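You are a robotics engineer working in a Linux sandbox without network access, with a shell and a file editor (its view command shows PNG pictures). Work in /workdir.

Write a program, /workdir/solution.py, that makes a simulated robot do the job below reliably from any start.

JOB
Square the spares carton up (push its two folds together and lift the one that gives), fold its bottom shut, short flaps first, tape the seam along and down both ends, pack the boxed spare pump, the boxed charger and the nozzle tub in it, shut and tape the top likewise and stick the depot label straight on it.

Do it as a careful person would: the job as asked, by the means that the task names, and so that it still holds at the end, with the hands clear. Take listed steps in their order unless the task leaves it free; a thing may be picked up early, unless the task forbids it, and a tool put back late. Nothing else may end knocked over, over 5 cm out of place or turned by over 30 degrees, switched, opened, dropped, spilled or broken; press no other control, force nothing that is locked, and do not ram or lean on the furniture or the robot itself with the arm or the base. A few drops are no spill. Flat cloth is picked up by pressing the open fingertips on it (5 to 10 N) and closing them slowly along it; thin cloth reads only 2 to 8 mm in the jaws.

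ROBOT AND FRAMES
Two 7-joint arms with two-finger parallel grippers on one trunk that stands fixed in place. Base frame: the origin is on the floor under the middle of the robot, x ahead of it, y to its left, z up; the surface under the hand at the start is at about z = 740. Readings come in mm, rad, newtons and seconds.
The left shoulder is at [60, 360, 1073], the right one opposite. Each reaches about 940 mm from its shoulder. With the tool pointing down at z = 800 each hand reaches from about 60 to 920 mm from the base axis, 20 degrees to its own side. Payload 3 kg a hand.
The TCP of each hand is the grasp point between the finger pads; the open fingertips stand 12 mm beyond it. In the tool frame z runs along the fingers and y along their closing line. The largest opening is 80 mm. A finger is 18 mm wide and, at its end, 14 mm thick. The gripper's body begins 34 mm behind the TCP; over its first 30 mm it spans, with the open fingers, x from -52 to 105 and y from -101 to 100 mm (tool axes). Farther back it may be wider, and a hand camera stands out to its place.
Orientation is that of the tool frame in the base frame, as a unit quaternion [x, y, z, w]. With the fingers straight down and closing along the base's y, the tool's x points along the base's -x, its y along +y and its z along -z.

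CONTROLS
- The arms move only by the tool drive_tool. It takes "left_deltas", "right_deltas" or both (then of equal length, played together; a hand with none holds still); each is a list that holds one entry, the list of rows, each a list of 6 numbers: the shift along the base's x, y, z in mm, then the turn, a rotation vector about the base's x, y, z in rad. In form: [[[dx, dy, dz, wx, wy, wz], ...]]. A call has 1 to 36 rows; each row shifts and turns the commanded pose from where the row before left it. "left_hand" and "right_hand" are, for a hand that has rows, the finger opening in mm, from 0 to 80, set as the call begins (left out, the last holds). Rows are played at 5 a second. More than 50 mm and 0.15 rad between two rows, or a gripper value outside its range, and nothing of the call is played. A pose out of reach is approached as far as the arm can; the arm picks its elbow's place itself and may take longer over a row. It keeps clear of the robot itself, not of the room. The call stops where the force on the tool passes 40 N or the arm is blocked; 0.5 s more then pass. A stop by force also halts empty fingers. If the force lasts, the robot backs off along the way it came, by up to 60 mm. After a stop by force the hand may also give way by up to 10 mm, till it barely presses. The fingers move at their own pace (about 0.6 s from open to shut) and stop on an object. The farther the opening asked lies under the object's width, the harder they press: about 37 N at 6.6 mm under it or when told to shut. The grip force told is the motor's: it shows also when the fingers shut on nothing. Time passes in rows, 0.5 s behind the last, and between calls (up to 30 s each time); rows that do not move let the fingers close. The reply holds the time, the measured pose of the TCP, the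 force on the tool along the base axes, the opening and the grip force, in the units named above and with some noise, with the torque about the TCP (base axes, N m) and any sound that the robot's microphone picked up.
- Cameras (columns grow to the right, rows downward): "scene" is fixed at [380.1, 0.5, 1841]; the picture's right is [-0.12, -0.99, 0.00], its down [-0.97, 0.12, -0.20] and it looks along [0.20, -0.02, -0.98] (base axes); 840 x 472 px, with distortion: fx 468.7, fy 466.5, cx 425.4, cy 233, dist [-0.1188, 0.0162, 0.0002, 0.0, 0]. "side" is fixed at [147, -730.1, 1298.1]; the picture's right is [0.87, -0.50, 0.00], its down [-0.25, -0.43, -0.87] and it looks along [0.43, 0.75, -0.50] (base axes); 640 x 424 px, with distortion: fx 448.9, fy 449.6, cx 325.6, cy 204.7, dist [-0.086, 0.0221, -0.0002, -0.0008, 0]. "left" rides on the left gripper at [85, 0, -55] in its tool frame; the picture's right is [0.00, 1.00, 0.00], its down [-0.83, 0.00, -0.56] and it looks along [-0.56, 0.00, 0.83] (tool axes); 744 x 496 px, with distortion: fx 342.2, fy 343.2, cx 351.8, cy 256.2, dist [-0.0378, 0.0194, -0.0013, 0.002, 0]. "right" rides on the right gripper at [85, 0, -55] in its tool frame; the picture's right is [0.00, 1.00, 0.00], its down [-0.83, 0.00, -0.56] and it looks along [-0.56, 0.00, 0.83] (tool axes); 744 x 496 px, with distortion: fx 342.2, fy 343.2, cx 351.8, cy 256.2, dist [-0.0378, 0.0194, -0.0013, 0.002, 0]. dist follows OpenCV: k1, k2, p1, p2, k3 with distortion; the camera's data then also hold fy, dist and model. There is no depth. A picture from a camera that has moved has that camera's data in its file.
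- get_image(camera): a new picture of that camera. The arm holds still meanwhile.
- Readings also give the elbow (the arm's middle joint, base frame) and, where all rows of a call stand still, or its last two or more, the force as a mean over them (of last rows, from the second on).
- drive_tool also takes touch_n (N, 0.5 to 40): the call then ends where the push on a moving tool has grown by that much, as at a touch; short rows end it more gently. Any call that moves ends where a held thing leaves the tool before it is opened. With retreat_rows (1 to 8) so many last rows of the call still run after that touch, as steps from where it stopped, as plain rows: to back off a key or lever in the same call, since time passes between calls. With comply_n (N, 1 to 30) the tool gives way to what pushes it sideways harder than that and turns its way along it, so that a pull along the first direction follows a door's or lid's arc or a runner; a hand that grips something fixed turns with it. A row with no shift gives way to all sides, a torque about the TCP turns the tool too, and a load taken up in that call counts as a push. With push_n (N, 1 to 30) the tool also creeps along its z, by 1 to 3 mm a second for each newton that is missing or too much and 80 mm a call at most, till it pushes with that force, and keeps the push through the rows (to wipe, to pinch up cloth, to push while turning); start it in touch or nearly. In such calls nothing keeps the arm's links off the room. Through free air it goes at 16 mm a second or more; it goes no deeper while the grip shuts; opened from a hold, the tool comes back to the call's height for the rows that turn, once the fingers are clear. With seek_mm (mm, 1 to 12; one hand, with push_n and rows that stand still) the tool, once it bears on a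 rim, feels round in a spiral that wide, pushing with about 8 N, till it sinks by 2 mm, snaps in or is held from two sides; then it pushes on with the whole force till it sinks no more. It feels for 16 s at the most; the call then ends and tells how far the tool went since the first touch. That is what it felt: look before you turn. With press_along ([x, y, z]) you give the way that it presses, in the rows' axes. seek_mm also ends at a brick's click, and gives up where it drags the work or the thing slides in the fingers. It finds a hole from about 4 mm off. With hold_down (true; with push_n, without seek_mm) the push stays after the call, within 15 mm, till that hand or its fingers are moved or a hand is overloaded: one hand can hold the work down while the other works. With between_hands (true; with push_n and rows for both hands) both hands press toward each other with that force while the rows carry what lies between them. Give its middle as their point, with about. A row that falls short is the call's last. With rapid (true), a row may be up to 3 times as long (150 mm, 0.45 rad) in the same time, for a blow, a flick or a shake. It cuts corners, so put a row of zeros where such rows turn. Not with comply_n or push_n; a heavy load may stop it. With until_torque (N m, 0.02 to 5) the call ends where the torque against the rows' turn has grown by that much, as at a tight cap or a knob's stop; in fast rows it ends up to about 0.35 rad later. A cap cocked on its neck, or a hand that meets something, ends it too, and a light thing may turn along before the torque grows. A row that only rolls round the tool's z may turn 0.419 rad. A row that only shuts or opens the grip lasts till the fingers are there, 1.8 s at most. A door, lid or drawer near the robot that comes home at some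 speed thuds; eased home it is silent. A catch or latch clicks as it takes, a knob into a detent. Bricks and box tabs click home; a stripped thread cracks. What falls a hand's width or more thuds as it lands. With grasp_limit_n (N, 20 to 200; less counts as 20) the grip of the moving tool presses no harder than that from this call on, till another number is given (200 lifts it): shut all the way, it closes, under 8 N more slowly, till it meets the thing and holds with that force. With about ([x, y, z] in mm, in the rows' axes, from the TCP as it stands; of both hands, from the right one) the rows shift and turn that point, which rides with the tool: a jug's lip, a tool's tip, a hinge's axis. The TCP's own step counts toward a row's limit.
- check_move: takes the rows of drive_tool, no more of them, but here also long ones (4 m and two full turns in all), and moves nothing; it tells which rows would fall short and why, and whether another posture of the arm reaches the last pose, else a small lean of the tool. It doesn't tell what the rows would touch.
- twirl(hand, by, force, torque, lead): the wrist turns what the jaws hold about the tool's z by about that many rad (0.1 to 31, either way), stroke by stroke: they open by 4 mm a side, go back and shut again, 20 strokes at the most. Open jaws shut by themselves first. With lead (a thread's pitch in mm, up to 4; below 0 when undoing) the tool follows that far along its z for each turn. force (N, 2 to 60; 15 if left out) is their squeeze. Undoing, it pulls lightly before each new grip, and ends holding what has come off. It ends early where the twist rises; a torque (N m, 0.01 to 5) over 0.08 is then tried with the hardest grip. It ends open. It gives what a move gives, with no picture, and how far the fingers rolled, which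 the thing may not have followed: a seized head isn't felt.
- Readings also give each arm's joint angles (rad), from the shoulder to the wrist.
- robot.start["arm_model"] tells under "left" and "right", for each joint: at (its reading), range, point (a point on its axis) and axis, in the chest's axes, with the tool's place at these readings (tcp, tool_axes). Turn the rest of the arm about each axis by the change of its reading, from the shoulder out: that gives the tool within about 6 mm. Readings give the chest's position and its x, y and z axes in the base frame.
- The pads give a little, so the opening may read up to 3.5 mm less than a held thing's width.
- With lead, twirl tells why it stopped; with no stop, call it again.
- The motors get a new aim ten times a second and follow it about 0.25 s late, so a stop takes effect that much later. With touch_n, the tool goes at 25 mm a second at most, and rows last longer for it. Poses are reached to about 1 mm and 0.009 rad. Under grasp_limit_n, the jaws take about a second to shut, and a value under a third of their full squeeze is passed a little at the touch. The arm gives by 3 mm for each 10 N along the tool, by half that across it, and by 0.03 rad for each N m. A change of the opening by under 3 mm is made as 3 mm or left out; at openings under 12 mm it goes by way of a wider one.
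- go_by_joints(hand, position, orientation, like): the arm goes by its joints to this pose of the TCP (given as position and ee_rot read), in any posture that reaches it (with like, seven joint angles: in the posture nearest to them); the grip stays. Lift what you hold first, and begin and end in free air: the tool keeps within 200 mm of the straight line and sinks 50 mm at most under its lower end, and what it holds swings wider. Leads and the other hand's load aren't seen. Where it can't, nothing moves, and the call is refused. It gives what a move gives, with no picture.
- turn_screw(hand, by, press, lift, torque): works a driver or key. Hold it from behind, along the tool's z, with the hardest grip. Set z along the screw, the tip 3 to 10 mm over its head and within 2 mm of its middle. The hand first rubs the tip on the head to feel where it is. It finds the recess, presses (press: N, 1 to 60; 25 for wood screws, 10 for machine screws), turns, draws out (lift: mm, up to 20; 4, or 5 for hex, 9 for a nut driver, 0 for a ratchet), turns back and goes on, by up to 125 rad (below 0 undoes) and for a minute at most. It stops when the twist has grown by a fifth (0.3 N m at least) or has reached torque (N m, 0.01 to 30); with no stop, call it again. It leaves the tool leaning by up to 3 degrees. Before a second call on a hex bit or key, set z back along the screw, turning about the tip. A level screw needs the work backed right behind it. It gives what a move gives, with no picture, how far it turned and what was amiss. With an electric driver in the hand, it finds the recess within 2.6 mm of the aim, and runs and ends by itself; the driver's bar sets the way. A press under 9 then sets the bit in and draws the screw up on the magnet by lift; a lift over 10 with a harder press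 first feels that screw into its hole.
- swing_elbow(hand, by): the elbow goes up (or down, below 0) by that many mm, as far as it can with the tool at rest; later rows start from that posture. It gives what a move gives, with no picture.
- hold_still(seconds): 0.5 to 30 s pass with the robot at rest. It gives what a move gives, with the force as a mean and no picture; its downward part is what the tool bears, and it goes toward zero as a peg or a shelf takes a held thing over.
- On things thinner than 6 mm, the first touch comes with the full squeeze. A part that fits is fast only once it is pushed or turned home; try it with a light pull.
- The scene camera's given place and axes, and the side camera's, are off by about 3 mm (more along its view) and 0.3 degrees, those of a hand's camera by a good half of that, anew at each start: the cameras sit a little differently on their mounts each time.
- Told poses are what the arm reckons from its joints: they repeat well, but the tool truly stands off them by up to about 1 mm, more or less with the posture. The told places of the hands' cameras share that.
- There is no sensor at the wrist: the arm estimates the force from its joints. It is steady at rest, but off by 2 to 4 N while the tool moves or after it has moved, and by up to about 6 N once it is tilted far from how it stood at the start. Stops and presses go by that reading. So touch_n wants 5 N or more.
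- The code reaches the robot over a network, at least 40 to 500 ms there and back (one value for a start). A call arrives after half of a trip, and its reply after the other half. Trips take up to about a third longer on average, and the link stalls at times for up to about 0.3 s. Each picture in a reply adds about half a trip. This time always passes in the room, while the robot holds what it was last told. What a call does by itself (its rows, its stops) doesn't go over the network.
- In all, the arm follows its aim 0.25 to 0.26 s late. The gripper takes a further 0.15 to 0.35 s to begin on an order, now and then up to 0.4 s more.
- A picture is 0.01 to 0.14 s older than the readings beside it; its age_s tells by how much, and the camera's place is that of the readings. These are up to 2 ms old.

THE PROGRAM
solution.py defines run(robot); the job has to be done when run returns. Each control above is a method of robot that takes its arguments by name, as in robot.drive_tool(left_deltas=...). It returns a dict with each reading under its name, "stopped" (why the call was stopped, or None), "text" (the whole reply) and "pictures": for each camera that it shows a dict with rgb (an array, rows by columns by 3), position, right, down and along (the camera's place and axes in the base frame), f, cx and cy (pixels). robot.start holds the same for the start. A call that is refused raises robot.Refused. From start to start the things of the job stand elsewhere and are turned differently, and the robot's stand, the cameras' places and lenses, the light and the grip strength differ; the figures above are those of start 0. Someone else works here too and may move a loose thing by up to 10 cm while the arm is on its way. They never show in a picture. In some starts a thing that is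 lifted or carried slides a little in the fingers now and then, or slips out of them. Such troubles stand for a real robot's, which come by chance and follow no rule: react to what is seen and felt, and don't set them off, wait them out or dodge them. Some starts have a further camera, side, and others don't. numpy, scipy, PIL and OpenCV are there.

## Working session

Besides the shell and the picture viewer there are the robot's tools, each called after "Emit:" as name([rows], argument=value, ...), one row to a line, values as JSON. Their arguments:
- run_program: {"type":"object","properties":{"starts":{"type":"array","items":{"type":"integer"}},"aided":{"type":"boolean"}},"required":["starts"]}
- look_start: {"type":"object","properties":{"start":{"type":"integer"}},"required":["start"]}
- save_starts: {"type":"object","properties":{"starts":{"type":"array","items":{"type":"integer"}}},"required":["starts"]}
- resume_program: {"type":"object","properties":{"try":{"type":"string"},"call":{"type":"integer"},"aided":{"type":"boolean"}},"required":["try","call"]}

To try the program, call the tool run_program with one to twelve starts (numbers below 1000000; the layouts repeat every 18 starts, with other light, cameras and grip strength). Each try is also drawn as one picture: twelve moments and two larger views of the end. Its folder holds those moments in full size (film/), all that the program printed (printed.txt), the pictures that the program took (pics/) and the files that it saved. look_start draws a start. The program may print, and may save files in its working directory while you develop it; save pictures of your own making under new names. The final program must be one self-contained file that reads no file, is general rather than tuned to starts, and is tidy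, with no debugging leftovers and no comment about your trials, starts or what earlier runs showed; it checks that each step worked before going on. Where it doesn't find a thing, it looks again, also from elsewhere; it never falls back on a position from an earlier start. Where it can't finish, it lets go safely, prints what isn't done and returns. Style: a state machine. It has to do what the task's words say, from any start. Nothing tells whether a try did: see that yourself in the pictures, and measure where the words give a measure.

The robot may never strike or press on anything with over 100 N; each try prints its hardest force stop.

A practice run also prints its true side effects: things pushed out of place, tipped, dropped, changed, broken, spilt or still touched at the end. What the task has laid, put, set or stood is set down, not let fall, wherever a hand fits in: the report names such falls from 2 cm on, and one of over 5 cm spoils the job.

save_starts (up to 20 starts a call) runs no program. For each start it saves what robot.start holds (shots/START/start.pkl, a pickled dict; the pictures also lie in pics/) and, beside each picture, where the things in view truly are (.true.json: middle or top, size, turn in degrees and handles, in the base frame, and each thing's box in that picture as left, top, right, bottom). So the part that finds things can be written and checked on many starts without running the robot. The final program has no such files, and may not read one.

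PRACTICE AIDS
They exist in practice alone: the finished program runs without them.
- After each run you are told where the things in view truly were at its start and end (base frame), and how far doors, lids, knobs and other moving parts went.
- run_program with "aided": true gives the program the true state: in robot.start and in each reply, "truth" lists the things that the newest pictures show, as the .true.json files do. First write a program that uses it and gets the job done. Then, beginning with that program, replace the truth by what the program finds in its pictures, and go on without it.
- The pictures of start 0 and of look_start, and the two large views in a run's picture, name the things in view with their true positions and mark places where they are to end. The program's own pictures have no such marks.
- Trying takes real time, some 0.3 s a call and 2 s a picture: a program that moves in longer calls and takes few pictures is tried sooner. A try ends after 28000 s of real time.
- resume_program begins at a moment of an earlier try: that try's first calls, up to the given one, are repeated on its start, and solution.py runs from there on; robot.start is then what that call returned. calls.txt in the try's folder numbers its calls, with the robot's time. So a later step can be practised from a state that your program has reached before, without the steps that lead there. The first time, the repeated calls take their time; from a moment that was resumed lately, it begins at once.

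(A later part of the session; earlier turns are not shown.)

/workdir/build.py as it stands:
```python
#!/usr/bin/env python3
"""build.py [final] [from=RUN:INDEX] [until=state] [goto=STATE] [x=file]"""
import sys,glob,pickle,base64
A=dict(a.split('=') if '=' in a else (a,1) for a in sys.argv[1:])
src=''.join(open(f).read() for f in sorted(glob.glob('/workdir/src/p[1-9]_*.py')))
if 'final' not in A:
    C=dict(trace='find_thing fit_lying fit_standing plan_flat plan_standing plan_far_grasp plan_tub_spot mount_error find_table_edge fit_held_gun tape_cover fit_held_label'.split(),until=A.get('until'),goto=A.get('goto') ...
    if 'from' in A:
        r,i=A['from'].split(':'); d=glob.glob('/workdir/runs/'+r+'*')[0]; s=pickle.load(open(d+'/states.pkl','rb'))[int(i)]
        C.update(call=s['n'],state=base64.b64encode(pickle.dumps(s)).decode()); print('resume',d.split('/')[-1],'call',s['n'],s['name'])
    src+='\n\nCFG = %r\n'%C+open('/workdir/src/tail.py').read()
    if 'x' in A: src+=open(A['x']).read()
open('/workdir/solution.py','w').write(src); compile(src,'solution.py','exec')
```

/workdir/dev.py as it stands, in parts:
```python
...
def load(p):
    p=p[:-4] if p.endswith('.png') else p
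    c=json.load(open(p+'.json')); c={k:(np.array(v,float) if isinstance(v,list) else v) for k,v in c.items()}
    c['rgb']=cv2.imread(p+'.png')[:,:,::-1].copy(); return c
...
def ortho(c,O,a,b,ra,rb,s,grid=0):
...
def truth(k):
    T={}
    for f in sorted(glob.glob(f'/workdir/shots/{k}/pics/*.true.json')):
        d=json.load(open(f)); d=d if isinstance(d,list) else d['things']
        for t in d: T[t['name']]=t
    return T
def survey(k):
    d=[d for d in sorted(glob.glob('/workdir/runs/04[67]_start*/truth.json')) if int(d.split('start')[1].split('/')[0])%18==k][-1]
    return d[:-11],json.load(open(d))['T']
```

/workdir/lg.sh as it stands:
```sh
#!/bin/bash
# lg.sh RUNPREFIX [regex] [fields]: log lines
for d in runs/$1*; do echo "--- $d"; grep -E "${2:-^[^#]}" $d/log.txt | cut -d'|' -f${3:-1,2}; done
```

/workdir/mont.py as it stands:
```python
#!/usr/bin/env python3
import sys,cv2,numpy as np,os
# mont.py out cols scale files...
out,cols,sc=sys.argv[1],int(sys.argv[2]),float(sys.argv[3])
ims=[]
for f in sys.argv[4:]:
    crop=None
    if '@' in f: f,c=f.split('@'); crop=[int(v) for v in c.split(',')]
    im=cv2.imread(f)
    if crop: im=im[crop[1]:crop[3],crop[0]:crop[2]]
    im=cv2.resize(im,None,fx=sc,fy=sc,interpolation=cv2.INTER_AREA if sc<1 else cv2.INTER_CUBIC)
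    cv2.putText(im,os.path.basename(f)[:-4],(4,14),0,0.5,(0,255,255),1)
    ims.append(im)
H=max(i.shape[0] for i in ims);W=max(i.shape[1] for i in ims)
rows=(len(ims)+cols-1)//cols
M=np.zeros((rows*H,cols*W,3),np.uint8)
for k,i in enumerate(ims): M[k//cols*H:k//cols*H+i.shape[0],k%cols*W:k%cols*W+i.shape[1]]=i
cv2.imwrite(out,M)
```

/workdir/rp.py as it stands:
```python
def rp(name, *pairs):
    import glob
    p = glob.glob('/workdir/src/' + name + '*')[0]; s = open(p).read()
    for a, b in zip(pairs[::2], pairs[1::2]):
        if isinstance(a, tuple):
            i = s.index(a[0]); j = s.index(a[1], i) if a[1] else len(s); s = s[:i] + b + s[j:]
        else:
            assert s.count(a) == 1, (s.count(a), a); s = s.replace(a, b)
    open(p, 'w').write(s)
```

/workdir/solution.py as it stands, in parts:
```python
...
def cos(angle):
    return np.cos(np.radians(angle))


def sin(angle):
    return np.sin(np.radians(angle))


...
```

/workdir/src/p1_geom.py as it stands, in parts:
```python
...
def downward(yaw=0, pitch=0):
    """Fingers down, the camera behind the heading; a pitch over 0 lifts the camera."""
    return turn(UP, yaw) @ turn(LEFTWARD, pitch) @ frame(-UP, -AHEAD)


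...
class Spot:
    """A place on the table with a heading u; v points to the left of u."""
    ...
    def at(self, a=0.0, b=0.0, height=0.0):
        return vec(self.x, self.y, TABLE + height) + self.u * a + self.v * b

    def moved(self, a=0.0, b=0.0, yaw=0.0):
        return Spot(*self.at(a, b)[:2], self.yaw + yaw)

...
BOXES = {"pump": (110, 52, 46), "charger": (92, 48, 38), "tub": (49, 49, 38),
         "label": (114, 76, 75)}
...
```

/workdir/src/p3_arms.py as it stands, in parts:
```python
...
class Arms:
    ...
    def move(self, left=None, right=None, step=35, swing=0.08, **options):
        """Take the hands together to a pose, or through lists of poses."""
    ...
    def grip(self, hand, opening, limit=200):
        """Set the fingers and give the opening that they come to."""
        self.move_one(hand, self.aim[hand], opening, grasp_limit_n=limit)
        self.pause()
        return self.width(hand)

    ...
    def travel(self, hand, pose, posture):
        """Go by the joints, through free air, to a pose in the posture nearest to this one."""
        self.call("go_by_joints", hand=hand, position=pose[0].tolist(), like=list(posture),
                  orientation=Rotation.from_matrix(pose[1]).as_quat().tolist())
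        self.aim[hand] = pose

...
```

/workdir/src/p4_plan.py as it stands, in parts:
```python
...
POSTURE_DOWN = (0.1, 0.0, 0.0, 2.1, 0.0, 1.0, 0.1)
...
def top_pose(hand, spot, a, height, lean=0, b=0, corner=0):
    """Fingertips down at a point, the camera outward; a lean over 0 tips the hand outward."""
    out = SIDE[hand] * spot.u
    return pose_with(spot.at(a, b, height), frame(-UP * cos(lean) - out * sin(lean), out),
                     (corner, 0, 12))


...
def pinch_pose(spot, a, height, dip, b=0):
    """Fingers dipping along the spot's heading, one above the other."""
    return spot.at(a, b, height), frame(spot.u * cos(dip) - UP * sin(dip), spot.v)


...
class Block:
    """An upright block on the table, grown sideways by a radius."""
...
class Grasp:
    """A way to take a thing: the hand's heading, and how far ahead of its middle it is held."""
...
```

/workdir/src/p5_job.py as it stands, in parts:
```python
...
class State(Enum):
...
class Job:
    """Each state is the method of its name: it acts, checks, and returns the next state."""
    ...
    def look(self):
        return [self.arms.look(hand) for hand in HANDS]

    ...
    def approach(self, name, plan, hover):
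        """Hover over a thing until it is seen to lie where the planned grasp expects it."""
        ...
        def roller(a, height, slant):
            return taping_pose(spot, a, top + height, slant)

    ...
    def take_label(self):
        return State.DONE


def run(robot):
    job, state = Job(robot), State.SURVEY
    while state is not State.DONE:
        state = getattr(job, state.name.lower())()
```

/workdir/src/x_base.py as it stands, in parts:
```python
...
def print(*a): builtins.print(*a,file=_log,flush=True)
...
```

```bash
cd /workdir; ./lg.sh 053 . 1,2 | sed -n '/tape:2[3-9]/,$p' | sed -E 's/ [a-z]bf=(89|90)//g' | cut -c1-150 | awk 'NR<32 || /turn_over/' ; ./lg.sh 053 '^#20[2-9]' 1,3; ls runs/053*/pics/*.png | tr '\n' ' '
```

```text
#103 252s tape:23 L(522,211,1193) f(0,0,0) w79.6 R(526,21,1058) f(1,-3,-2) w22.4 heard: rip, rip, rip, rip, rip | C(434,-230,876) y-90 t90 lw=89 
#104 253s tape:23 L(522,211,1193) f(0,0,0) w79.6 R(526,33,1046) f(0,-3,0) w22.0 | C(434,-230,876) y-90 t90 lw=89 
#105 260s tape:27 L(528,-236,964) f(0,1,1) w79.6 R(526,33,1046) f(2,-4,0) w22.0 | C(434,-230,876) y-90 t90 lw=89 
#106 262s tape:28 L(529,-236,941) f(0,3,13) w79.6 R(526,34,1046) f(1,-4,-1) w22.0 | C(434,-230,876) y-90 t90 lw=89 
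#107 265s tape:29 L(529,-236,941) f(0,2,13) w79.6 R(526,60,1030) f(1,-3,-4) w22.0 | C(434,-230,876) y-90 t90 lw=89 
#108 266s press_roller:3 L(529,-236,941) f(0,2,13) w79.6 R(526,60,1030) f(1,-3,-4) w22.0 | C(434,-230,876) y-90 t90 lw=89 
#109 268s press_roller:7 L(529,-236,941) f(0,2,13) w79.6 R(526,57,1031) f(1,-2,-6) w22.0 | C(434,-230,876) y-90 t90 lw=89 
#110 269s press_roller:7 L(529,-236,941) f(0,2,13) w79.6 R(526,55,1031) f(1,-3,-6) w22.0 | C(434,-230,876) y-90 t90 lw=89 
#111 270s press_roller:7 L(529,-236,941) f(0,2,13) w79.6 R(526,53,1031) f(1,-2,-4) w22.0 | C(434,-230,876) y-90 t90 lw=89 
#112 272s press_roller:7 L(529,-236,941) f(0,2,13) w79.6 R(526,52,1031) f(1,2,-4) w22.0 heard: rip | C(434,-230,876) y-90 t90 lw=89 
#113 273s press_roller:7 L(529,-236,941) f(0,2,13) w79.6 R(526,50,1031) f(0,3,-3) w22.0 | C(434,-230,876) y-90 t90 lw=89 
#114 274s press_roller:7 L(529,-236,941) f(0,2,13) w79.6 R(525,47,1031) f(1,2,-4) w22.4 heard: rip | C(434,-230,876) y-90 t90 lw=89 
#115 275s press_roller:7 L(529,-236,941) f(0,2,13) w79.6 R(526,44,1032) f(1,3,-4) w23.2 | C(434,-230,876) y-90 t90 lw=89 
#116 277s press_roller:7 L(529,-236,941) f(0,2,13) w79.6 R(526,42,1032) f(1,3,-4) w23.2 | C(434,-230,876) y-90 t90 lw=89 
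#117 280s tape:31 L(529,-236,941) f(0,1,12) w79.6 R(525,42,990) f(1,2,-2) w23.2 heard: rip | C(434,-230,876) y-90 t90 lw=89 
#118 284s tape:32 L(529,-236,941) f(-1,2,13) w79.6 R(525,-11,1036) f(1,1,-4) w24.0 | C(434,-230,876) y-90 t90 lw=89 
#119 287s tape:33 L(529,-236,941) f(0,1,13) w79.6 R(526,94,1008) f(0,-2,-5) w24.0 | C(434,-230,876) y-90 t90 lw=89 
#120 294s tape:35 L(526,284,1193) f(0,-1,0) w79.6 R(526,94,1008) f(0,-2,-5) w24.0 | C(434,-230,876) y-90 t90 lw=89 
#121 302s tape:36 L(526,283,1193) f(1,1,-1) w79.6 R(528,-418,1178) f(1,-2,-4) w22.0 heard: snap | C(434,-230,876) y-90 t90 lw=89 
== 1 return_gun call 121 grip 20.8
#122 307s return_gun:2 L(526,283,1194) f(0,0,0) w79.6 R(550,-631,1066) f(0,0,-3) w22.0 | C(434,-230,876) y-90 t90 
#123 311s return_gun:3 L(526,283,1194) f(1,0,0) w79.6 R(550,-630,797) f(-1,0,-3) w22.0 | C(434,-230,876) y-90 t90 
#124 312s return_gun:4 L(526,283,1194) f(1,0,0) w79.6 R(550,-631,767) f(-1,0,-3) w22.0 | C(434,-230,876) y-90 t90 
#125 314s return_gun:5 L(526,283,1194) f(1,0,0) w79.6 R(550,-631,767) f(0,0,3) w50.0 | C(434,-230,876) y-90 t90 
#126 316s return_gun:5 L(526,283,1194) f(2,0,0) w79.6 R(550,-630,767) f(0,0,3) w50.0 | C(434,-230,876) y-90 t90 
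#127 318s return_gun:7 L(526,283,1193) f(2,0,0) w79.6 R(550,-631,1066) f(0,-1,0) w50.0 | C(434,-230,876) y-90 t90 
== 2 check_tape call 127 grip 0.1
#128 321s sight_standing:3 L(522,27,1088) f(2,3,0) w79.6 R(550,-631,1066) f(0,-1,1) w50.0 | C(434,-230,876) y-90 t90 lw=89 
#129 324s sight_standing:3 L(522,27,1088) f(2,2,2) w79.6 R(523,-490,1088) f(2,2,3) w50.0 | C(434,-230,876) y-90 t90 lw=89 
#130 326s sight_standing:4 L(522,27,1088) f(2,2,2) w79.6 R(523,-490,1088) f(2,2,3) w80.0 | C(434,-230,876) y-90 t90 lw=89 
  > fit_standing carton S(520.3,-231.6,-90.0) [89.3 90.  84.7] ('(434,-230,876)', -90.0) 0.2s
== 3 turn_over call 132 grip 0.0
#133 335s turn_over:4 L(521,-25,1012) f(0,4,1) w63.6 R(520,-439,1012) f(2,1,2) w64.0 | C(434,-230,876) y-90 t90 lw=89 
#134 336s turn_over:4 L(520,-24,1013) f(0,2,1) w63.6 R(520,-439,1013) f(1,1,2) w64.0 | C(434,-230,876) y-90 t90 lw=89 
#135 339s turn_over:6 L(519,-83,854) f(1,3,1) w63.6 R(520,-381,854) f(0,2,3) w64.0 | C(434,-230,876) y-90 t90 lw=89 
#136 340s turn_over:8 L(521,-95,854) f(-2,19,4) w64.0 R(521,-370,854) f(4,-14,2) w64.0 | C(435,-232,877) y-90 t90 lw=89 
#137 342s turn_over:10 L(521,-95,926) f(-1,17,-1) w64.0 R(521,-370,928) f(3,-16,2) w64.0 | C(435,-232,950) y-90 t90 lw=89 
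#138 350s turn_over:11 L(520,-50,925) f(1,16,0) w64.0 R(518,-324,926) f(1,-14,1) w64.0 | C(597,-187,972) y-90 t139 lw=89 
#139 353s turn_over:11 L(521,-33,927) f(-1,18,0) w64.0 R(520,-308,928) f(0,-15,2) w64.0 | C(607,-171,899) y-90 t90 lw=89 
#140 356s turn_over:13 L(522,-33,821) f(1,16,4) w64.0 R(521,-308,822) f(2,-13,6) w64.0 | C(608,-171,792) y-90 t90 lw=89 
#141 358s turn_over:15 L(520,-26,820) f(0,2,-1) w63.6 R(519,-316,820) f(1,2,4) w64.0 | C(607,-170,792) y-90 t90 lw=89 
#142 361s turn_over:16 L(519,57,993) f(0,2,0) w63.6 R(520,-398,993) f(1,2,3) w64.0 | C(607,-170,792) y-90 t90 lw=89 
--- runs/053_start32
#202 469s approach:5 L(483,480,1134) f(1,0,-2) w78.0 R(519,-433,1053) f(1,1,3) w80.0 | q [-0.39, -0.09, 0.15, 1.97, -0.08, 1.69, -0.23] [-0.26, 0.17, -0.31, 2.13, 1.0, 1.79, 0.68] 
#203 472s approach:5 L(483,480,1133) f(2,-1,-1) w78.0 R(796,-187,984) f(0,-1,2) w80.0 | q [-0.39, -0.09, 0.15, 1.97, -0.08, 1.69, -0.23] [0.17, 0.82, 0.04, 1.06, 0.1, 1.32, 1.22] 
#204 474s approach:5 L(484,480,1134) f(2,0,-3) w78.0 R(796,-187,882) f(0,0,1) w76.0 | q [-0.39, -0.09, 0.15, 1.97, -0.08, 1.69, -0.23] [0.18, 0.92, 0.04, 1.15, 0.11, 1.13, 1.2] 
#206 477s pack:23 L(484,480,1134) f(1,0,0) w78.0 R(796,-188,772) f(0,0,0) w76.0 | q [-0.39, -0.09, 0.15, 1.96, -0.08, 1.69, -0.23] [0.18, 1.08, 0.04, 1.15, 0.12, 0.94, 1.16] 
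runs/053_start32/pics/104_left.png runs/053_start32/pics/105_right.png runs/053_start32/pics/165_left.png runs/053_start32/pics/166_right.png runs/053_start32/pics/182_left.png runs/053_start32/pics/183_right.png runs/053_start32/pics/187_left.png runs/053_start32/pics/207_left.png runs/053_start32/pics/211_left.png runs/053_start32/pics/212_right.png runs/053_start32/pics/217_left.png runs/053_start32/pics/236_left.png runs/053_start32/pics/241_left.png runs/053_start32/pics/242_right.png runs/053_start32/pics/246_right.png 
```

```bash
cd /workdir; P=runs/053_start32; python3 mont.py tmp/m.png 3 0.75 $P/pics/{104_left,105_right,165_left,166_right,236_left,246_right}.png $P/film/11*
```

```text
(no output)
```

View /workdir/tmp/m.png

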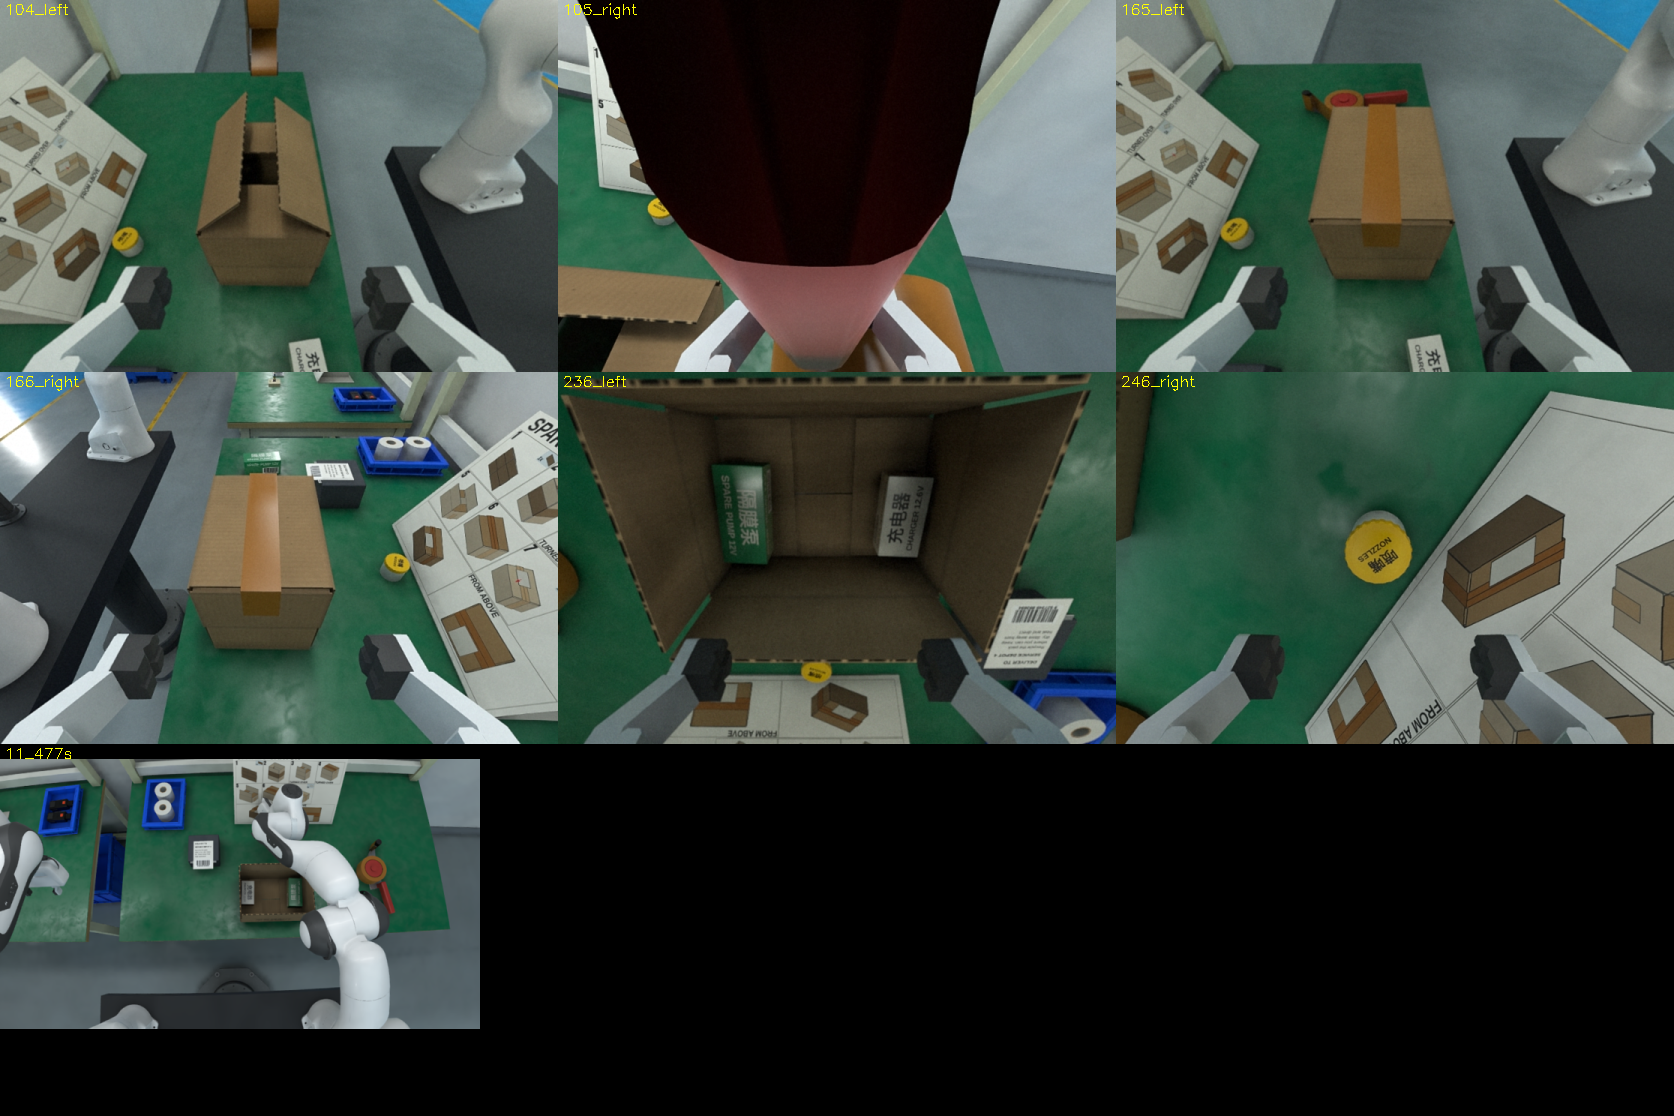

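```bash
cd /workdir; cat dev.py | head -40; cat tmp/t4.py | head -30; python3 - <<'E'
import json,glob
for k in range(18):
    f=glob.glob(f'runs/04[67]_start{k+18}/truth.json')[0]; T=json.load(open(f))
    if isinstance(T,list): T={t['name']:t for t in T}
    l=T.get('leaflet'); t=T.get('nozzle tub')
    print(k, l and {a:l[a] for a in l if a in('centre','yaw','tilt','size')}, t and t['centre'], [n for n in T if 'carton' not in n and n not in ('leaflet','nozzle tub','depot label','label feeder','boxed charger','boxed spare pump','red tape gun')])
E
```

```text
import json,cv2,numpy as np
def load(p):
    p=p[:-4] if p.endswith('.png') else p
    c=json.load(open(p+'.json')); c={k:(np.array(v,float) if isinstance(v,list) else v) for k,v in c.items()}
    c['rgb']=cv2.imread(p+'.png')[:,:,::-1].copy(); return c
def proj(c,P):
    d=np.asarray(P,float)-c['position']; z=d@c['along']; x=d@c['right']/z; y=d@c['down']/z
    k1,k2,p1,p2,k3=c['dist']; r=x*x+y*y; g=1+r*(k1+r*(k2+r*k3))
    return np.stack([c['f']*(x*g+2*p1*x*y+p2*(r+2*x*x))+c['cx'],c['fy']*(y*g+p1*(r+2*y*y)+2*p2*x*y)+c['cy']],-1)
def ortho(c,O,a,b,ra,rb,s,grid=0):
    A,B=np.meshgrid(np.arange(ra[0],ra[1],1/s),np.arange(rb[1],rb[0],-1/s))
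    uv=proj(c,np.asarray(O,float)+A[...,None]*np.asarray(a,float)+B[...,None]*np.asarray(b,float)).astype(np.float32)
    im=cv2.remap(c['rgb'][:,:,::-1].copy(),uv[...,0],uv[...,1],cv2.INTER_CUBIC)
    if grid:
        ov=im.copy()
        for g in range(int(np.ceil(ra[0]/grid))*grid,ra[1],grid):
            x=int((g-ra[0])*s); cv2.line(ov,(x,0),(x,im.shape[0]),(255,255,255),1); cv2.putText(im,str(g),(x+1,10),0,0.35,(0,255,255))
        for g in range(int(np.ceil(rb[0]/grid))*grid,rb[1],grid):
            y=int((rb[1]-g)*s); cv2.line(ov,(0,y),(im.shape[1],y),(255,255,255),1); cv2.putText(im,str(g),(0,y-1),0,0.35,(0,255,255))
        im=cv2.addWeighted(im,0.8,ov,0.2,0)
    return im
import glob
def truth(k):
    T={}
    for f in sorted(glob.glob(f'/workdir/shots/{k}/pics/*.true.json')):
        d=json.load(open(f)); d=d if isinstance(d,list) else d['things']
        for t in d: T[t['name']]=t
    return T
def survey(k):
    d=[d for d in sorted(glob.glob('/workdir/runs/04[67]_start*/truth.json')) if int(d.split('start')[1].split('/')[0])%18==k][-1]
    return d[:-11],json.load(open(d))['T']
import sys,time,glob; sys.path.insert(0,'/workdir')
from dev import load,survey
exec(''.join(open('src/'+f).read() for f in('p1_geom.py','p4_plan.py')))
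EDGE=[368,368,418,418,368,418,368,418,418,368,418,418,418,418,368,468,418,418]
def layout(k):
    T=survey(k)[1]; S=lambda n,dy=0:Spot(*T[n]['centre'][:2],T[n]['yaw']+dy)
    return dict(gun=S('red tape gun'),tub=S('nozzle tub'),pump=S('boxed spare pump'),charger=S('boxed charger'),label=S('depot label',90)),EDGE[k],S('spares carton')
if __name__=='__main__':
  I=lambda L:' '.join('%d'%min(a,99) for a in L)
  for k in range(18):
    th,e,c=layout(k); t=time.time(); B=blocks_of(th); F=feet_of(B)
    p=plan_flat(th,e,c); g=p[-1]; t1=time.time()-t
    A=plan_standing(th,e,TALL_RIM); Bs=plan_standing(th,e,LOW_RIM)
    o='%2d flat %d %d path %d hands %d'%(k,g.x-e,g.y,min(replace(flat_block(s),height=500).gap(F) for s in p),min(pair_leeways(B,[fold_poses(g, 12, 2), sheared_clamp(g, 55, 20), sheared_clamp(g, 90, 0),(backstop_pose(g, 90, 5), straddle_pose(g, 10, 15, 6))],50)))
    for s,rim,prs in ((A,TALL_RIM,[stood_clamp(A,18),turning_clamp(A,111,-180,18)]),(Bs,LOW_RIM,[turning_clamp(Bs,76,0,18)])):
        o+=' | %d %d: '%(s.x,s.y)+I(pair_leeways(B,prs+[(top_pose("left", s, 50, rim + 100, lean=8),taping_pose(s, -140, rim - 58, 118))],60))+' gun %d'%leeway([standing_block(s,rim+40)],'right',gun_grasp(th['gun']),50)
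    done=[]
    for n in ('pump','charger','tub'):
        done.append(n); gap,h,sp,al,ri=plan_grasp(n,th[n],blocks_of(th,done)+[standing_block(Bs,187)])
        o+=' |%d %s %d %d %d'%(gap,h[0],sp.yaw,al,ri)
    h,ps=plan_far_grasp(th['tub'],blocks_of(th,['tub'])); o+=' far %s %d %d'%(h[0],leeway(blocks_of(th,['tub']),h,ps,72),spare_reach(h,ps))
    print(o,'%.0f/%.0fs'%(t1,time.time()-t))
  th=layout(16)[0]
  for y in(-191,-102): print(leeway([standing_block(Spot(535,y,-90),226)],'right',gun_grasp(th['gun']),50))
0 None None ['T', 'grip']
1 None None ['T', 'grip']
2 None None ['T', 'grip']
3 None None ['T', 'grip']
4 None None ['T', 'grip']Traceback (most recent call last):
  File "<stdin>", line 3, in <module>
IndexError: list index out of range
```

```bash
cd /workdir; python3 - <<'E'
from dev import *
EDGE=[368,368,418,418,368,418,368,418,418,368,418,418,418,418,368,468,418,418]
fs=[]
for k in range(18):
    d,T=survey(k); l=T.get('leaflet') or truth(k).get('leaflet'); t=T.get('nozzle tub')
    print(k, EDGE[k], l and {a:l[a] for a in l if a in('centre','yaw','tilt','size')}, t and t['centre'])
    fs.append(d+'/pics/000_scene.png')
import os; os.system('python3 mont.py tmp/m.png 4 0.55 '+' '.join(f+'@60,0,800,400' for f in fs))
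E
```

```text
0 368 {'centre': [945.0, -169.0, 873.0], 'size': [420.0, 193.0, 265.0], 'yaw': -100.0, 'tilt': 0} [757.0, -254.0, 759.0]
1 368 {'centre': [967.0, -261.0, 873.0], 'size': [420.0, 193.0, 265.0], 'yaw': -101.0, 'tilt': 0} [777.0, -110.0, 759.0]
2 418 {'centre': [989.0, -150.0, 873.0], 'size': [420.0, 193.0, 265.0], 'yaw': -90.0, 'tilt': 0} [787.0, -53.0, 759.0]
3 418 {'centre': [1026.0, -94.0, 873.0], 'size': [420.0, 193.0, 265.0], 'yaw': -87.0, 'tilt': 0} [833.0, -87.0, 759.0]
4 368 {'centre': [961.0, -198.0, 873.0], 'size': [420.0, 193.0, 265.0], 'yaw': -97.0, 'tilt': 0} [723.0, -50.0, 759.0]
5 418 {'centre': [1002.0, -290.0, 873.0], 'size': [420.0, 193.0, 265.0], 'yaw': -95.0, 'tilt': 0} [813.0, -372.0, 759.0]
6 368 {'centre': [963.0, -176.0, 873.0], 'size': [420.0, 193.0, 265.0], 'yaw': -99.0, 'tilt': 0} [774.0, -387.0, 759.0]
7 418 {'centre': [1015.0, -170.0, 873.0], 'size': [420.0, 193.0, 265.0], 'yaw': -96.0, 'tilt': 0} [822.0, -265.0, 759.0]
8 418 {'centre': [1031.0, -220.0, 873.0], 'size': [420.0, 193.0, 265.0], 'yaw': -91.0, 'tilt': 0} [784.0, -77.0, 759.0]
9 368 {'centre': [985.0, -160.0, 873.0], 'size': [420.0, 193.0, 265.0], 'yaw': -88.0, 'tilt': 0} [836.0, -208.0, 759.0]
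10 418 {'centre': [988.0, -192.0, 873.0], 'size': [420.0, 193.0, 265.0], 'yaw': -92.0, 'tilt': 0} [837.0, -241.0, 759.0]
11 418 None [822.0, -215.0, 759.0]
12 418 None [847.0, -250.0, 759.0]
13 418 None [808.0, -62.0, 759.0]
14 368 {'centre': [939.0, -250.0, 873.0], 'size': [420.0, 193.0, 265.0], 'yaw': -90.0, 'tilt': 0} [796.0, -187.0, 759.0]
15 468 {'centre': [1045.0, -157.0, 873.0], 'size': [420.0, 193.0, 265.0], 'yaw': -89.0, 'tilt': 0} [864.0, 17.0, 759.0]
16 418 None [803.0, -146.0, 759.0]
17 418 None [878.0, -17.0, 759.0]
```

View /workdir/tmp/m.png

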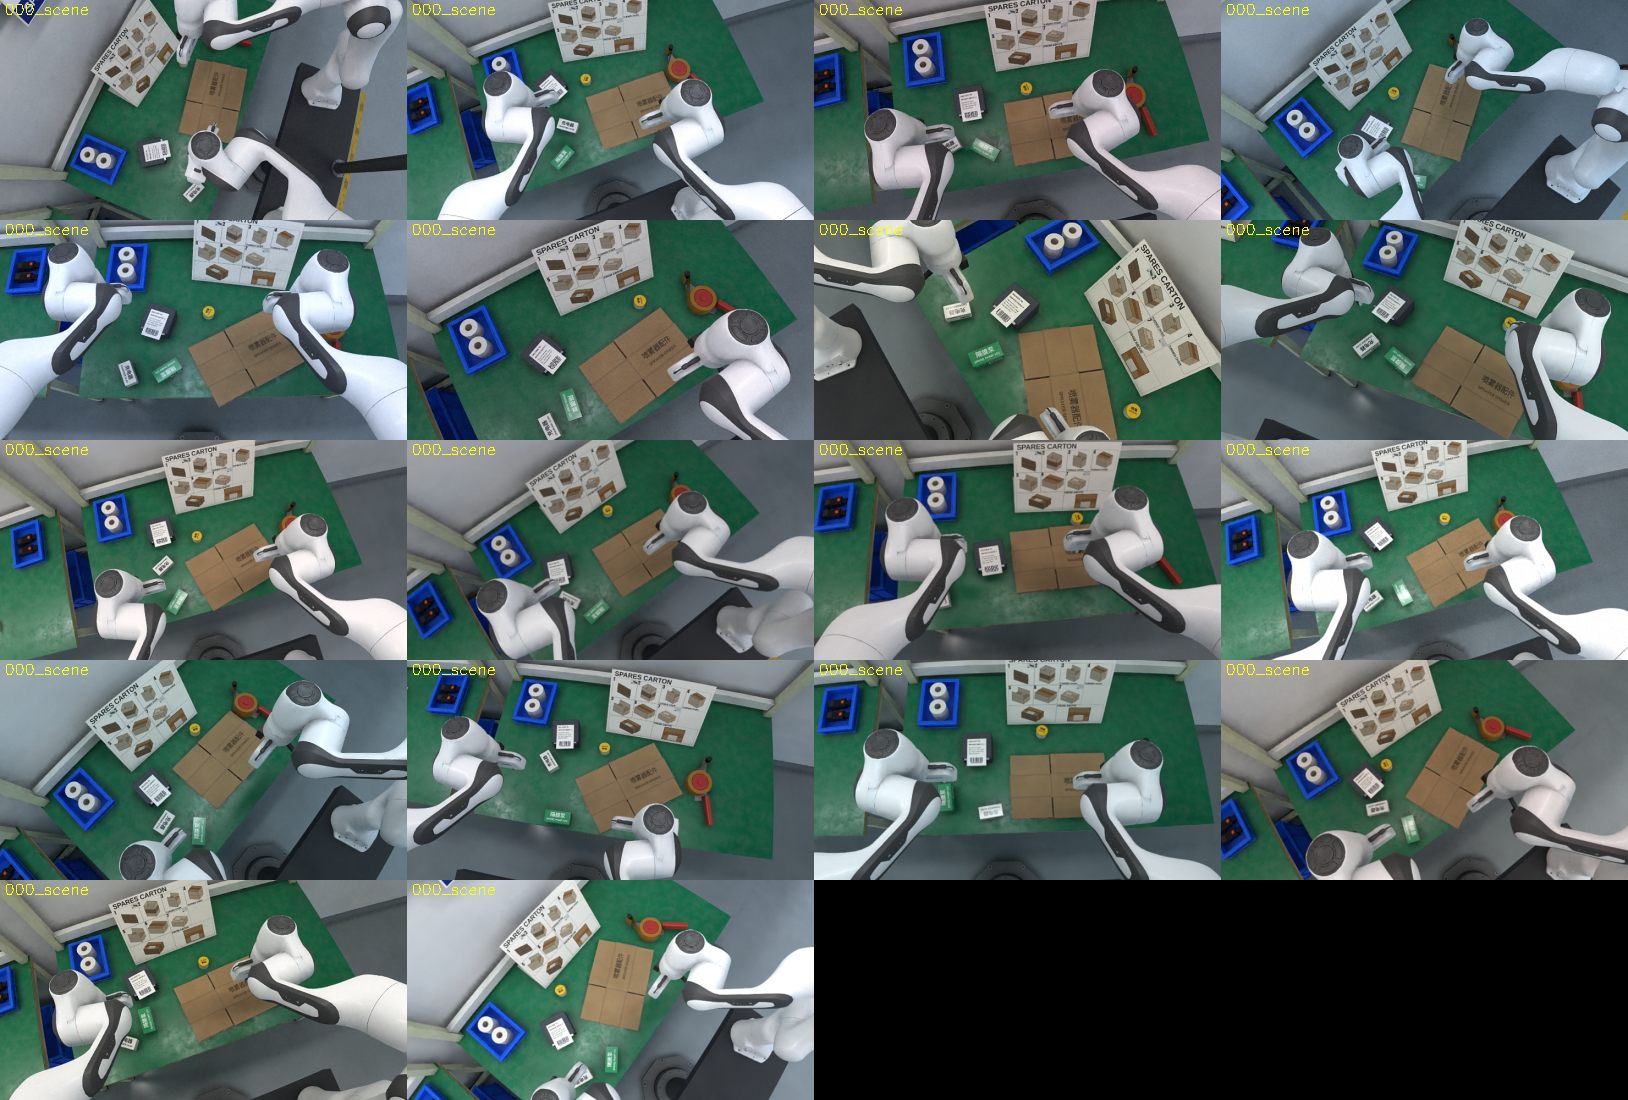

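```bash
cd /workdir; python3 - <<'E'
from dev import *
print(survey(14)[1]['depot label']); print(survey(14)[1]['label feeder'])
c=load('runs/053_start32/pics/246_right')
O=np.array([843,-250,740.]); up=np.array([np.sin(np.radians(27)),0,np.cos(np.radians(27))])
cv2.imwrite('tmp/a.png',ortho(c,O,[0,-1,0],up,(-215,215),(0,200),2))
c=load('runs/053_start32/pics/166_right')
cv2.imwrite('tmp/b.png',ortho(c,O,[0,-1,0],up,(-215,215),(0,200),2))
E
ls runs/045*/pics/*.png; tail -22 runs/045*/solution.py | cut -c1-220; python3 mont.py tmp/m.png 2 0.9 tmp/a.png tmp/b.png $(ls runs/045*/pics/*.png | tail -4)
```

```text
{'name': 'depot label', 'centre': [690.0, 85.0, 815.0], 'size': [76.0, 114.0, 0.0], 'yaw': -90.0, 'tilt': 0, 'foot_top_z': [814.0, 816.0]}
{'name': 'label feeder', 'centre': [716.0, 85.0, 777.0], 'size': [120.0, 118.0, 75.0], 'yaw': -90.0, 'tilt': 0, 'foot_top_z': [740.0, 815.0]}
runs/045_start16/pics/326_scene.png
runs/045_start16/pics/327_side.png
runs/045_start16/pics/328_scene.png
runs/045_start16/pics/330_left.png
runs/045_start16/pics/333_left.png
runs/045_start16/pics/335_left.png
runs/045_start16/pics/337_left.png
runs/045_start16/pics/339_left.png
runs/045_start16/pics/341_left.png
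runs/045_start16/pics/343_left.png
runs/045_start16/pics/345_left.png
runs/045_start16/pics/347_left.png
runs/045_start16/pics/349_left.png
runs/045_start16/pics/350_side.png
    i,j=np.unravel_index(D.argmin(),D.shape); return '%d %s-%s'%(D.min(),L[i][0],Rr[j][0])
def clear(x,extra=()):
    return gap(*[balls(h,x.last[h+'_joint angles'],x.last[h+'_gripper_width'],extra if h=='right' else ()) for h in H])
def joints(x,h,pose,like):
    x.last=x.r.go_by_joints(hand=h,position=[float(a) for a in pose[0]],orientation=[float(a) for a in Rot.from_matrix(pose[1]).as_quat()],like=like); x.n+=1; x.upd(x.last); x.cmd[h]=pose
def run(robot):
    x=X(robot); x.pic('side','scene')
    t=x.T['depot label']; print(t); print(x.T['label feeder'])
    L=V(*t['centre']); d=V(cs(t['yaw']+90),sn(t['yaw']+90),0); s=np.cross(UP,d)
    def rep(k): t=x.T['depot label']; print(x.n,k,x.pos('left'),x.force('left'),x.last['left_gripper_width'],{a:b for a,b in t.items() if a!='name'},'depot label' in x.fresh,x.T['label feeder']['centre'],snd(x))
    x.go(left=(L-d*40+UP*90,rz(t['yaw']+90)@ry(10)@DOWN),left_hand=80,ang=0.08); x.pic('left')
    b=40; z=d*cs(b)-UP*sn(b); R=framex(z,s)
    E=L-d*57
    x.go(left=[(E-d*60+UP*150,R)],left_hand=50,ang=0.08); jn(x)
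    x.go(left=[(E-d*40+UP*0,R)],step=15); x.pic('left'); rep('before')
    x.go(left=(E+d*6,R),step=8); x.pic('left'); rep('at')
    x.grip('left',25); x.pic('left'); rep(25)
    x.grip('left',12); x.pic('left'); rep(12)
    x.grip('left',0); x.pic('left'); rep(0)
    for k in range(3):
        x.by(left=UP*20-d*5,step=5); x.pic('left'); rep('lift')
    x.by(left=UP*120,step=15); x.pic('left','side'); rep('up')
```

View /workdir/tmp/m.png

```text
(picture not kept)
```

```bash
cd /workdir; tail -2 runs/053_start32/calls.txt; python3 - <<'E'
from rp import rp
rp('p5','''        arms.move(right=roller(wall - 3, -58, 140), swing=0.05)
''','''        for slant in range(136, 153, 4):
            arms.move(right=roller(wall - 2, -58, slant), swing=0.05)
            if "snap" in arms.heard:
                break
''',
'''                return State.ARRANGE
''','''                self.things["board"] = Spot(max(self.edge + 465, self.things["tub"].x + 45), -200)
                return State.ARRANGE
''',
('    def take_label(self):','def run(robot)'),'''    def take_label(self):
        """Pinch the end of the label that stands out of the feeder and peel it off."""
        arms, (length, _, height) = self.arms, BOXES["label"]

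        def pinch(spot, back=0, up=0):
            return pinch_pose(spot, 6 - length / 2 - back, height + 9 + up, 40)

        def hover(_):
            spot = self.things["label"]
            arms.travel("left", (spot.at(-40, 0, 270), downward(spot.yaw, 10)), POSTURE_DOWN)
            arms.move(left=(spot.at(-10, 0, 170), downward(spot.yaw, 10)), left_hand=80)

        self.approach("label", lambda spot: Grasp("left", pinch(spot)), hover)
        spot = self.things["label"]
        arms.move(left=[pinch(spot, 50, 140), pinch(spot, 36, 40)], left_hand=50)
        arms.move(left=[pinch(spot, 36), pinch(spot)], step=8)
        arms.grip("left", 14)
        arms.grip("left", 0)
        arms.move(left=pinch(spot, 15, 60), step=5)
        arms.move(left=pinch(spot, 15, 190), step=15)
        self.look()
        return State.STICK_LABEL

    def stick_label(self):
        """Lay the label on the far flap, free end first, and hold it down while letting go."""
        arms, spot, top = self.arms, self.carton, self.rim + 3

        def laying(a, height, dip):
            return pinch_pose(spot, a, top + height, dip, LABEL_OFFSET)

        def rubbing(a, height):
            return top_pose("right", spot, a, top + height, 25, LABEL_OFFSET, corner=9)

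        arms.move(left=laying(-13, 170, 40), step=25)
        self.look()
        arms.move(left=laying(-13, 100, 40), step=15)
        self.look()
        arms.move(left=[laying(57 - 111 * cos(slope), 111 * sin(slope), 40) for slope in (51, 40, 30)]
                  + [laying(-47, 35, 46), laying(-50, 24, 52)], step=5, swing=0.04)
        self.look()
        arms.move(right=[rubbing(120, 120), rubbing(42, 20)], right_hand=30)
        arms.move(right=rubbing(42, -6), step=4)
        self.look()
        arms.grip("left", 10)
        arms.move(left=[laying(-60, 25, 52), laying(-85, 32, 52)], step=4)
        self.look()
        arms.move(left=laying(-250, 150, 52))
        self.look()
        return State.CHECK_LABEL

    def check_label(self):
        arms, spot, top = self.arms, self.carton, self.rim + 3

        def rubbing(a, height):
            return top_pose("right", spot, a, top + height, 25, LABEL_OFFSET, corner=9)

        arms.move(right=[rubbing(-62, -6), rubbing(-62, 15)], step=6)
        for opening in (0, 46):
            arms.move(right=rubbing(55, 15), right_hand=opening)
            arms.move(right=[rubbing(55, -6), rubbing(-62, -6), rubbing(-62, 15)], step=6)
        arms.move(right=top_pose("right", spot, -20, top + 110, b=LABEL_OFFSET), right_hand=80)
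        self.look()
        return State.DONE


''',
'VIEWPOINTS =','LABEL_OFFSET = 43\nVIEWPOINTS =')
rp('p4','''        elif name == "tub":
''','''        elif name == "board":
            blocks.append(Block(spot.moved(85), 50, 350, 110))
        elif name == "tub":
''')
E
cat > src/x_a.py <<'E'

_pack = Job.pack
def pack(self):
    r = _pack(self)
    self.things["board"] = Spot(841, -200)
    return r
Job.pack = pack
E
./build.py from=053:6 x=src/x_a.py
```

```text
205 473.6 s get_image
206 476.8 s drive_tool
resume 053_start32 call 201 pack
```

Emit:
resume_program(try="053_start32", call=201, aided=true)

```text
start 32: the program ran to its end; ended at 543 s after 32 calls; force stops 1, the hardest at 43 N; side effects: sc carton back top is still touched; sc carton front top is still touched; picture: runs/054_start32/film.png
truly, at the start (base frame, mm): spares carton middle [560.0, -165.0, 742.0], turned -90.0 degrees; boxed spare pump middle [515.0, 214.0, 763.0], turned 6.0 degrees; spares carton inside top [515.0, -165.0, 828.0], turned -90.0 degrees; boxed charger middle [455.0, 34.0, 759.0], turned 98.0 degrees; nozzle tub middle [796.0, -187.0, 759.0], turned -113.0 degrees; depot label middle [690.0, 85.0, 815.0], turned -90.0 degrees; spares carton back bottom flap middle [466.0, -335.0, 752.0], turned to 0.0 degrees (shut 90.0, open 0.0); spares carton back wall middle [560.0, -335.0, 752.0], turned to 178.0 degrees (shut 90.0, open 0.0); spares carton right bottom flap middle [470.0, -370.0, 745.0], turned to -0.0 degrees (shut 90.0, open 0.0); spares carton right wall middle [560.0, -370.0, 745.0], turned to 2.0 degrees (shut 90.0, open 0.0); spares carton back top flap middle [654.0, -335.0, 752.0], turned to 0.0 degrees (shut 90.0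, open 0.0); spares carton right top flap middle [650.0, -370.0, 745.0], turned to -0.0 degrees (shut 90.0, open 0.0); spares carton front bottom flap middle [466.0, -165.0, 742.0], turned to 0.0 degrees (shut 90.0, open 0.0); spares carton left bottom flap middle [470.0, -130.0, 749.0], turned to 0.0 degrees (shut 90.0, open 0.0); spares carton left wall middle [560.0, -130.0, 749.0], turned to 2.0 degrees (shut 90.0, open 0.0); label feeder middle [716.0, 85.0, 777.0], turned -90.0 degrees
truly, at the end (base frame, mm): spares carton middle [590.0, -147.0, 792.0], turned -81.0 degrees; boxed spare pump middle [533.0, -248.0, 770.0], turned 6.0 degrees; boxed charger middle [513.0, -68.0, 766.0], turned -174.0 degrees; nozzle tub middle [520.0, -159.0, 762.0], turned -48.0 degrees; depot label middle [690.0, 85.0, 815.0], turned -90.0 degrees; spares carton front top flap middle [555.0, -152.0, 868.0], turned to 54.1 degrees (shut 90.0, open 0.0); spares carton left top flap middle [492.0, -82.0, 841.0], turned to 87.7 degrees (shut 90.0, open 0.0); spares carton right top flap middle [516.0, -238.0, 841.0], turned to 87.5 degrees (shut 90.0, open 0.0); spares carton back top flap middle [451.0, -168.0, 870.0], turned to 51.8 degrees (shut 90.0, open 0.0); spares carton left wall middle [485.0, -40.0, 792.0], turned to 89.8 degrees (shut 90.0, open 0.0); spares carton right wall middle [522.0, -281.0, 792.0], turned to 89.8 degrees (shut 90.0, open 0.0); spares carton left bottom flap middle [492.0, -82.0, 745.0], turned to 89.7 degrees (shut 90.0, open 0.0); spares carton right bottom flap middle [516.0, -238.0, 745.0], turned to 89.7 degrees (shut 90.0, open 0.0); spares carton back wall middle [418.0, -173.0, 792.0], turned to 90.2 degrees (shut 90.0, open 0.0);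 spares carton front bottom flap middle [547.0, -153.0, 742.0], turned to 90.0 degrees (shut 90.0, open 0.0); spares carton back bottom flap middle [461.0, -167.0, 742.0], turned to 90.0 degrees (shut 90.0, open 0.0)
truly, parts that move: spares carton back bottom flap turns from 90 (shut) to 0 (open) degrees: 0 at the start, 0 to 90.1 on the way, 90 at the end; spares carton back wall turns from 90 (shut) to 0 (open) degrees: 178 at the start, 90.2 to 178 on the way, 90.2 at the end; spares carton right bottom flap turns from 90 (shut) to 0 (open) degrees: -0 at the start, -0 to 89.9 on the way, 89.7 at the end; spares carton right wall turns from 90 (shut) to 0 (open) degrees: 2 at the start, 2 to 89.8 on the way, 89.8 at the end; spares carton back top flap turns from 90 (shut) to 0 (open) degrees: 0 at the start, 0 to 90 on the way, 51.8 at the end; spares carton right top flap turns from 90 (shut) to 0 (open) degrees: -0 at the start, -0.8 to 102.2 on the way, 87.5 at the end; spares carton front bottom flap turns from 90 (shut) to 0 (open) degrees: 0 at the start, 0 to 90 on the way, 90 at the end; spares carton left bottom flap turns from 90 (shut) to 0 (open) degrees: 0 at the start, 0 to 89.9 on the way, 89.7 at the end
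```

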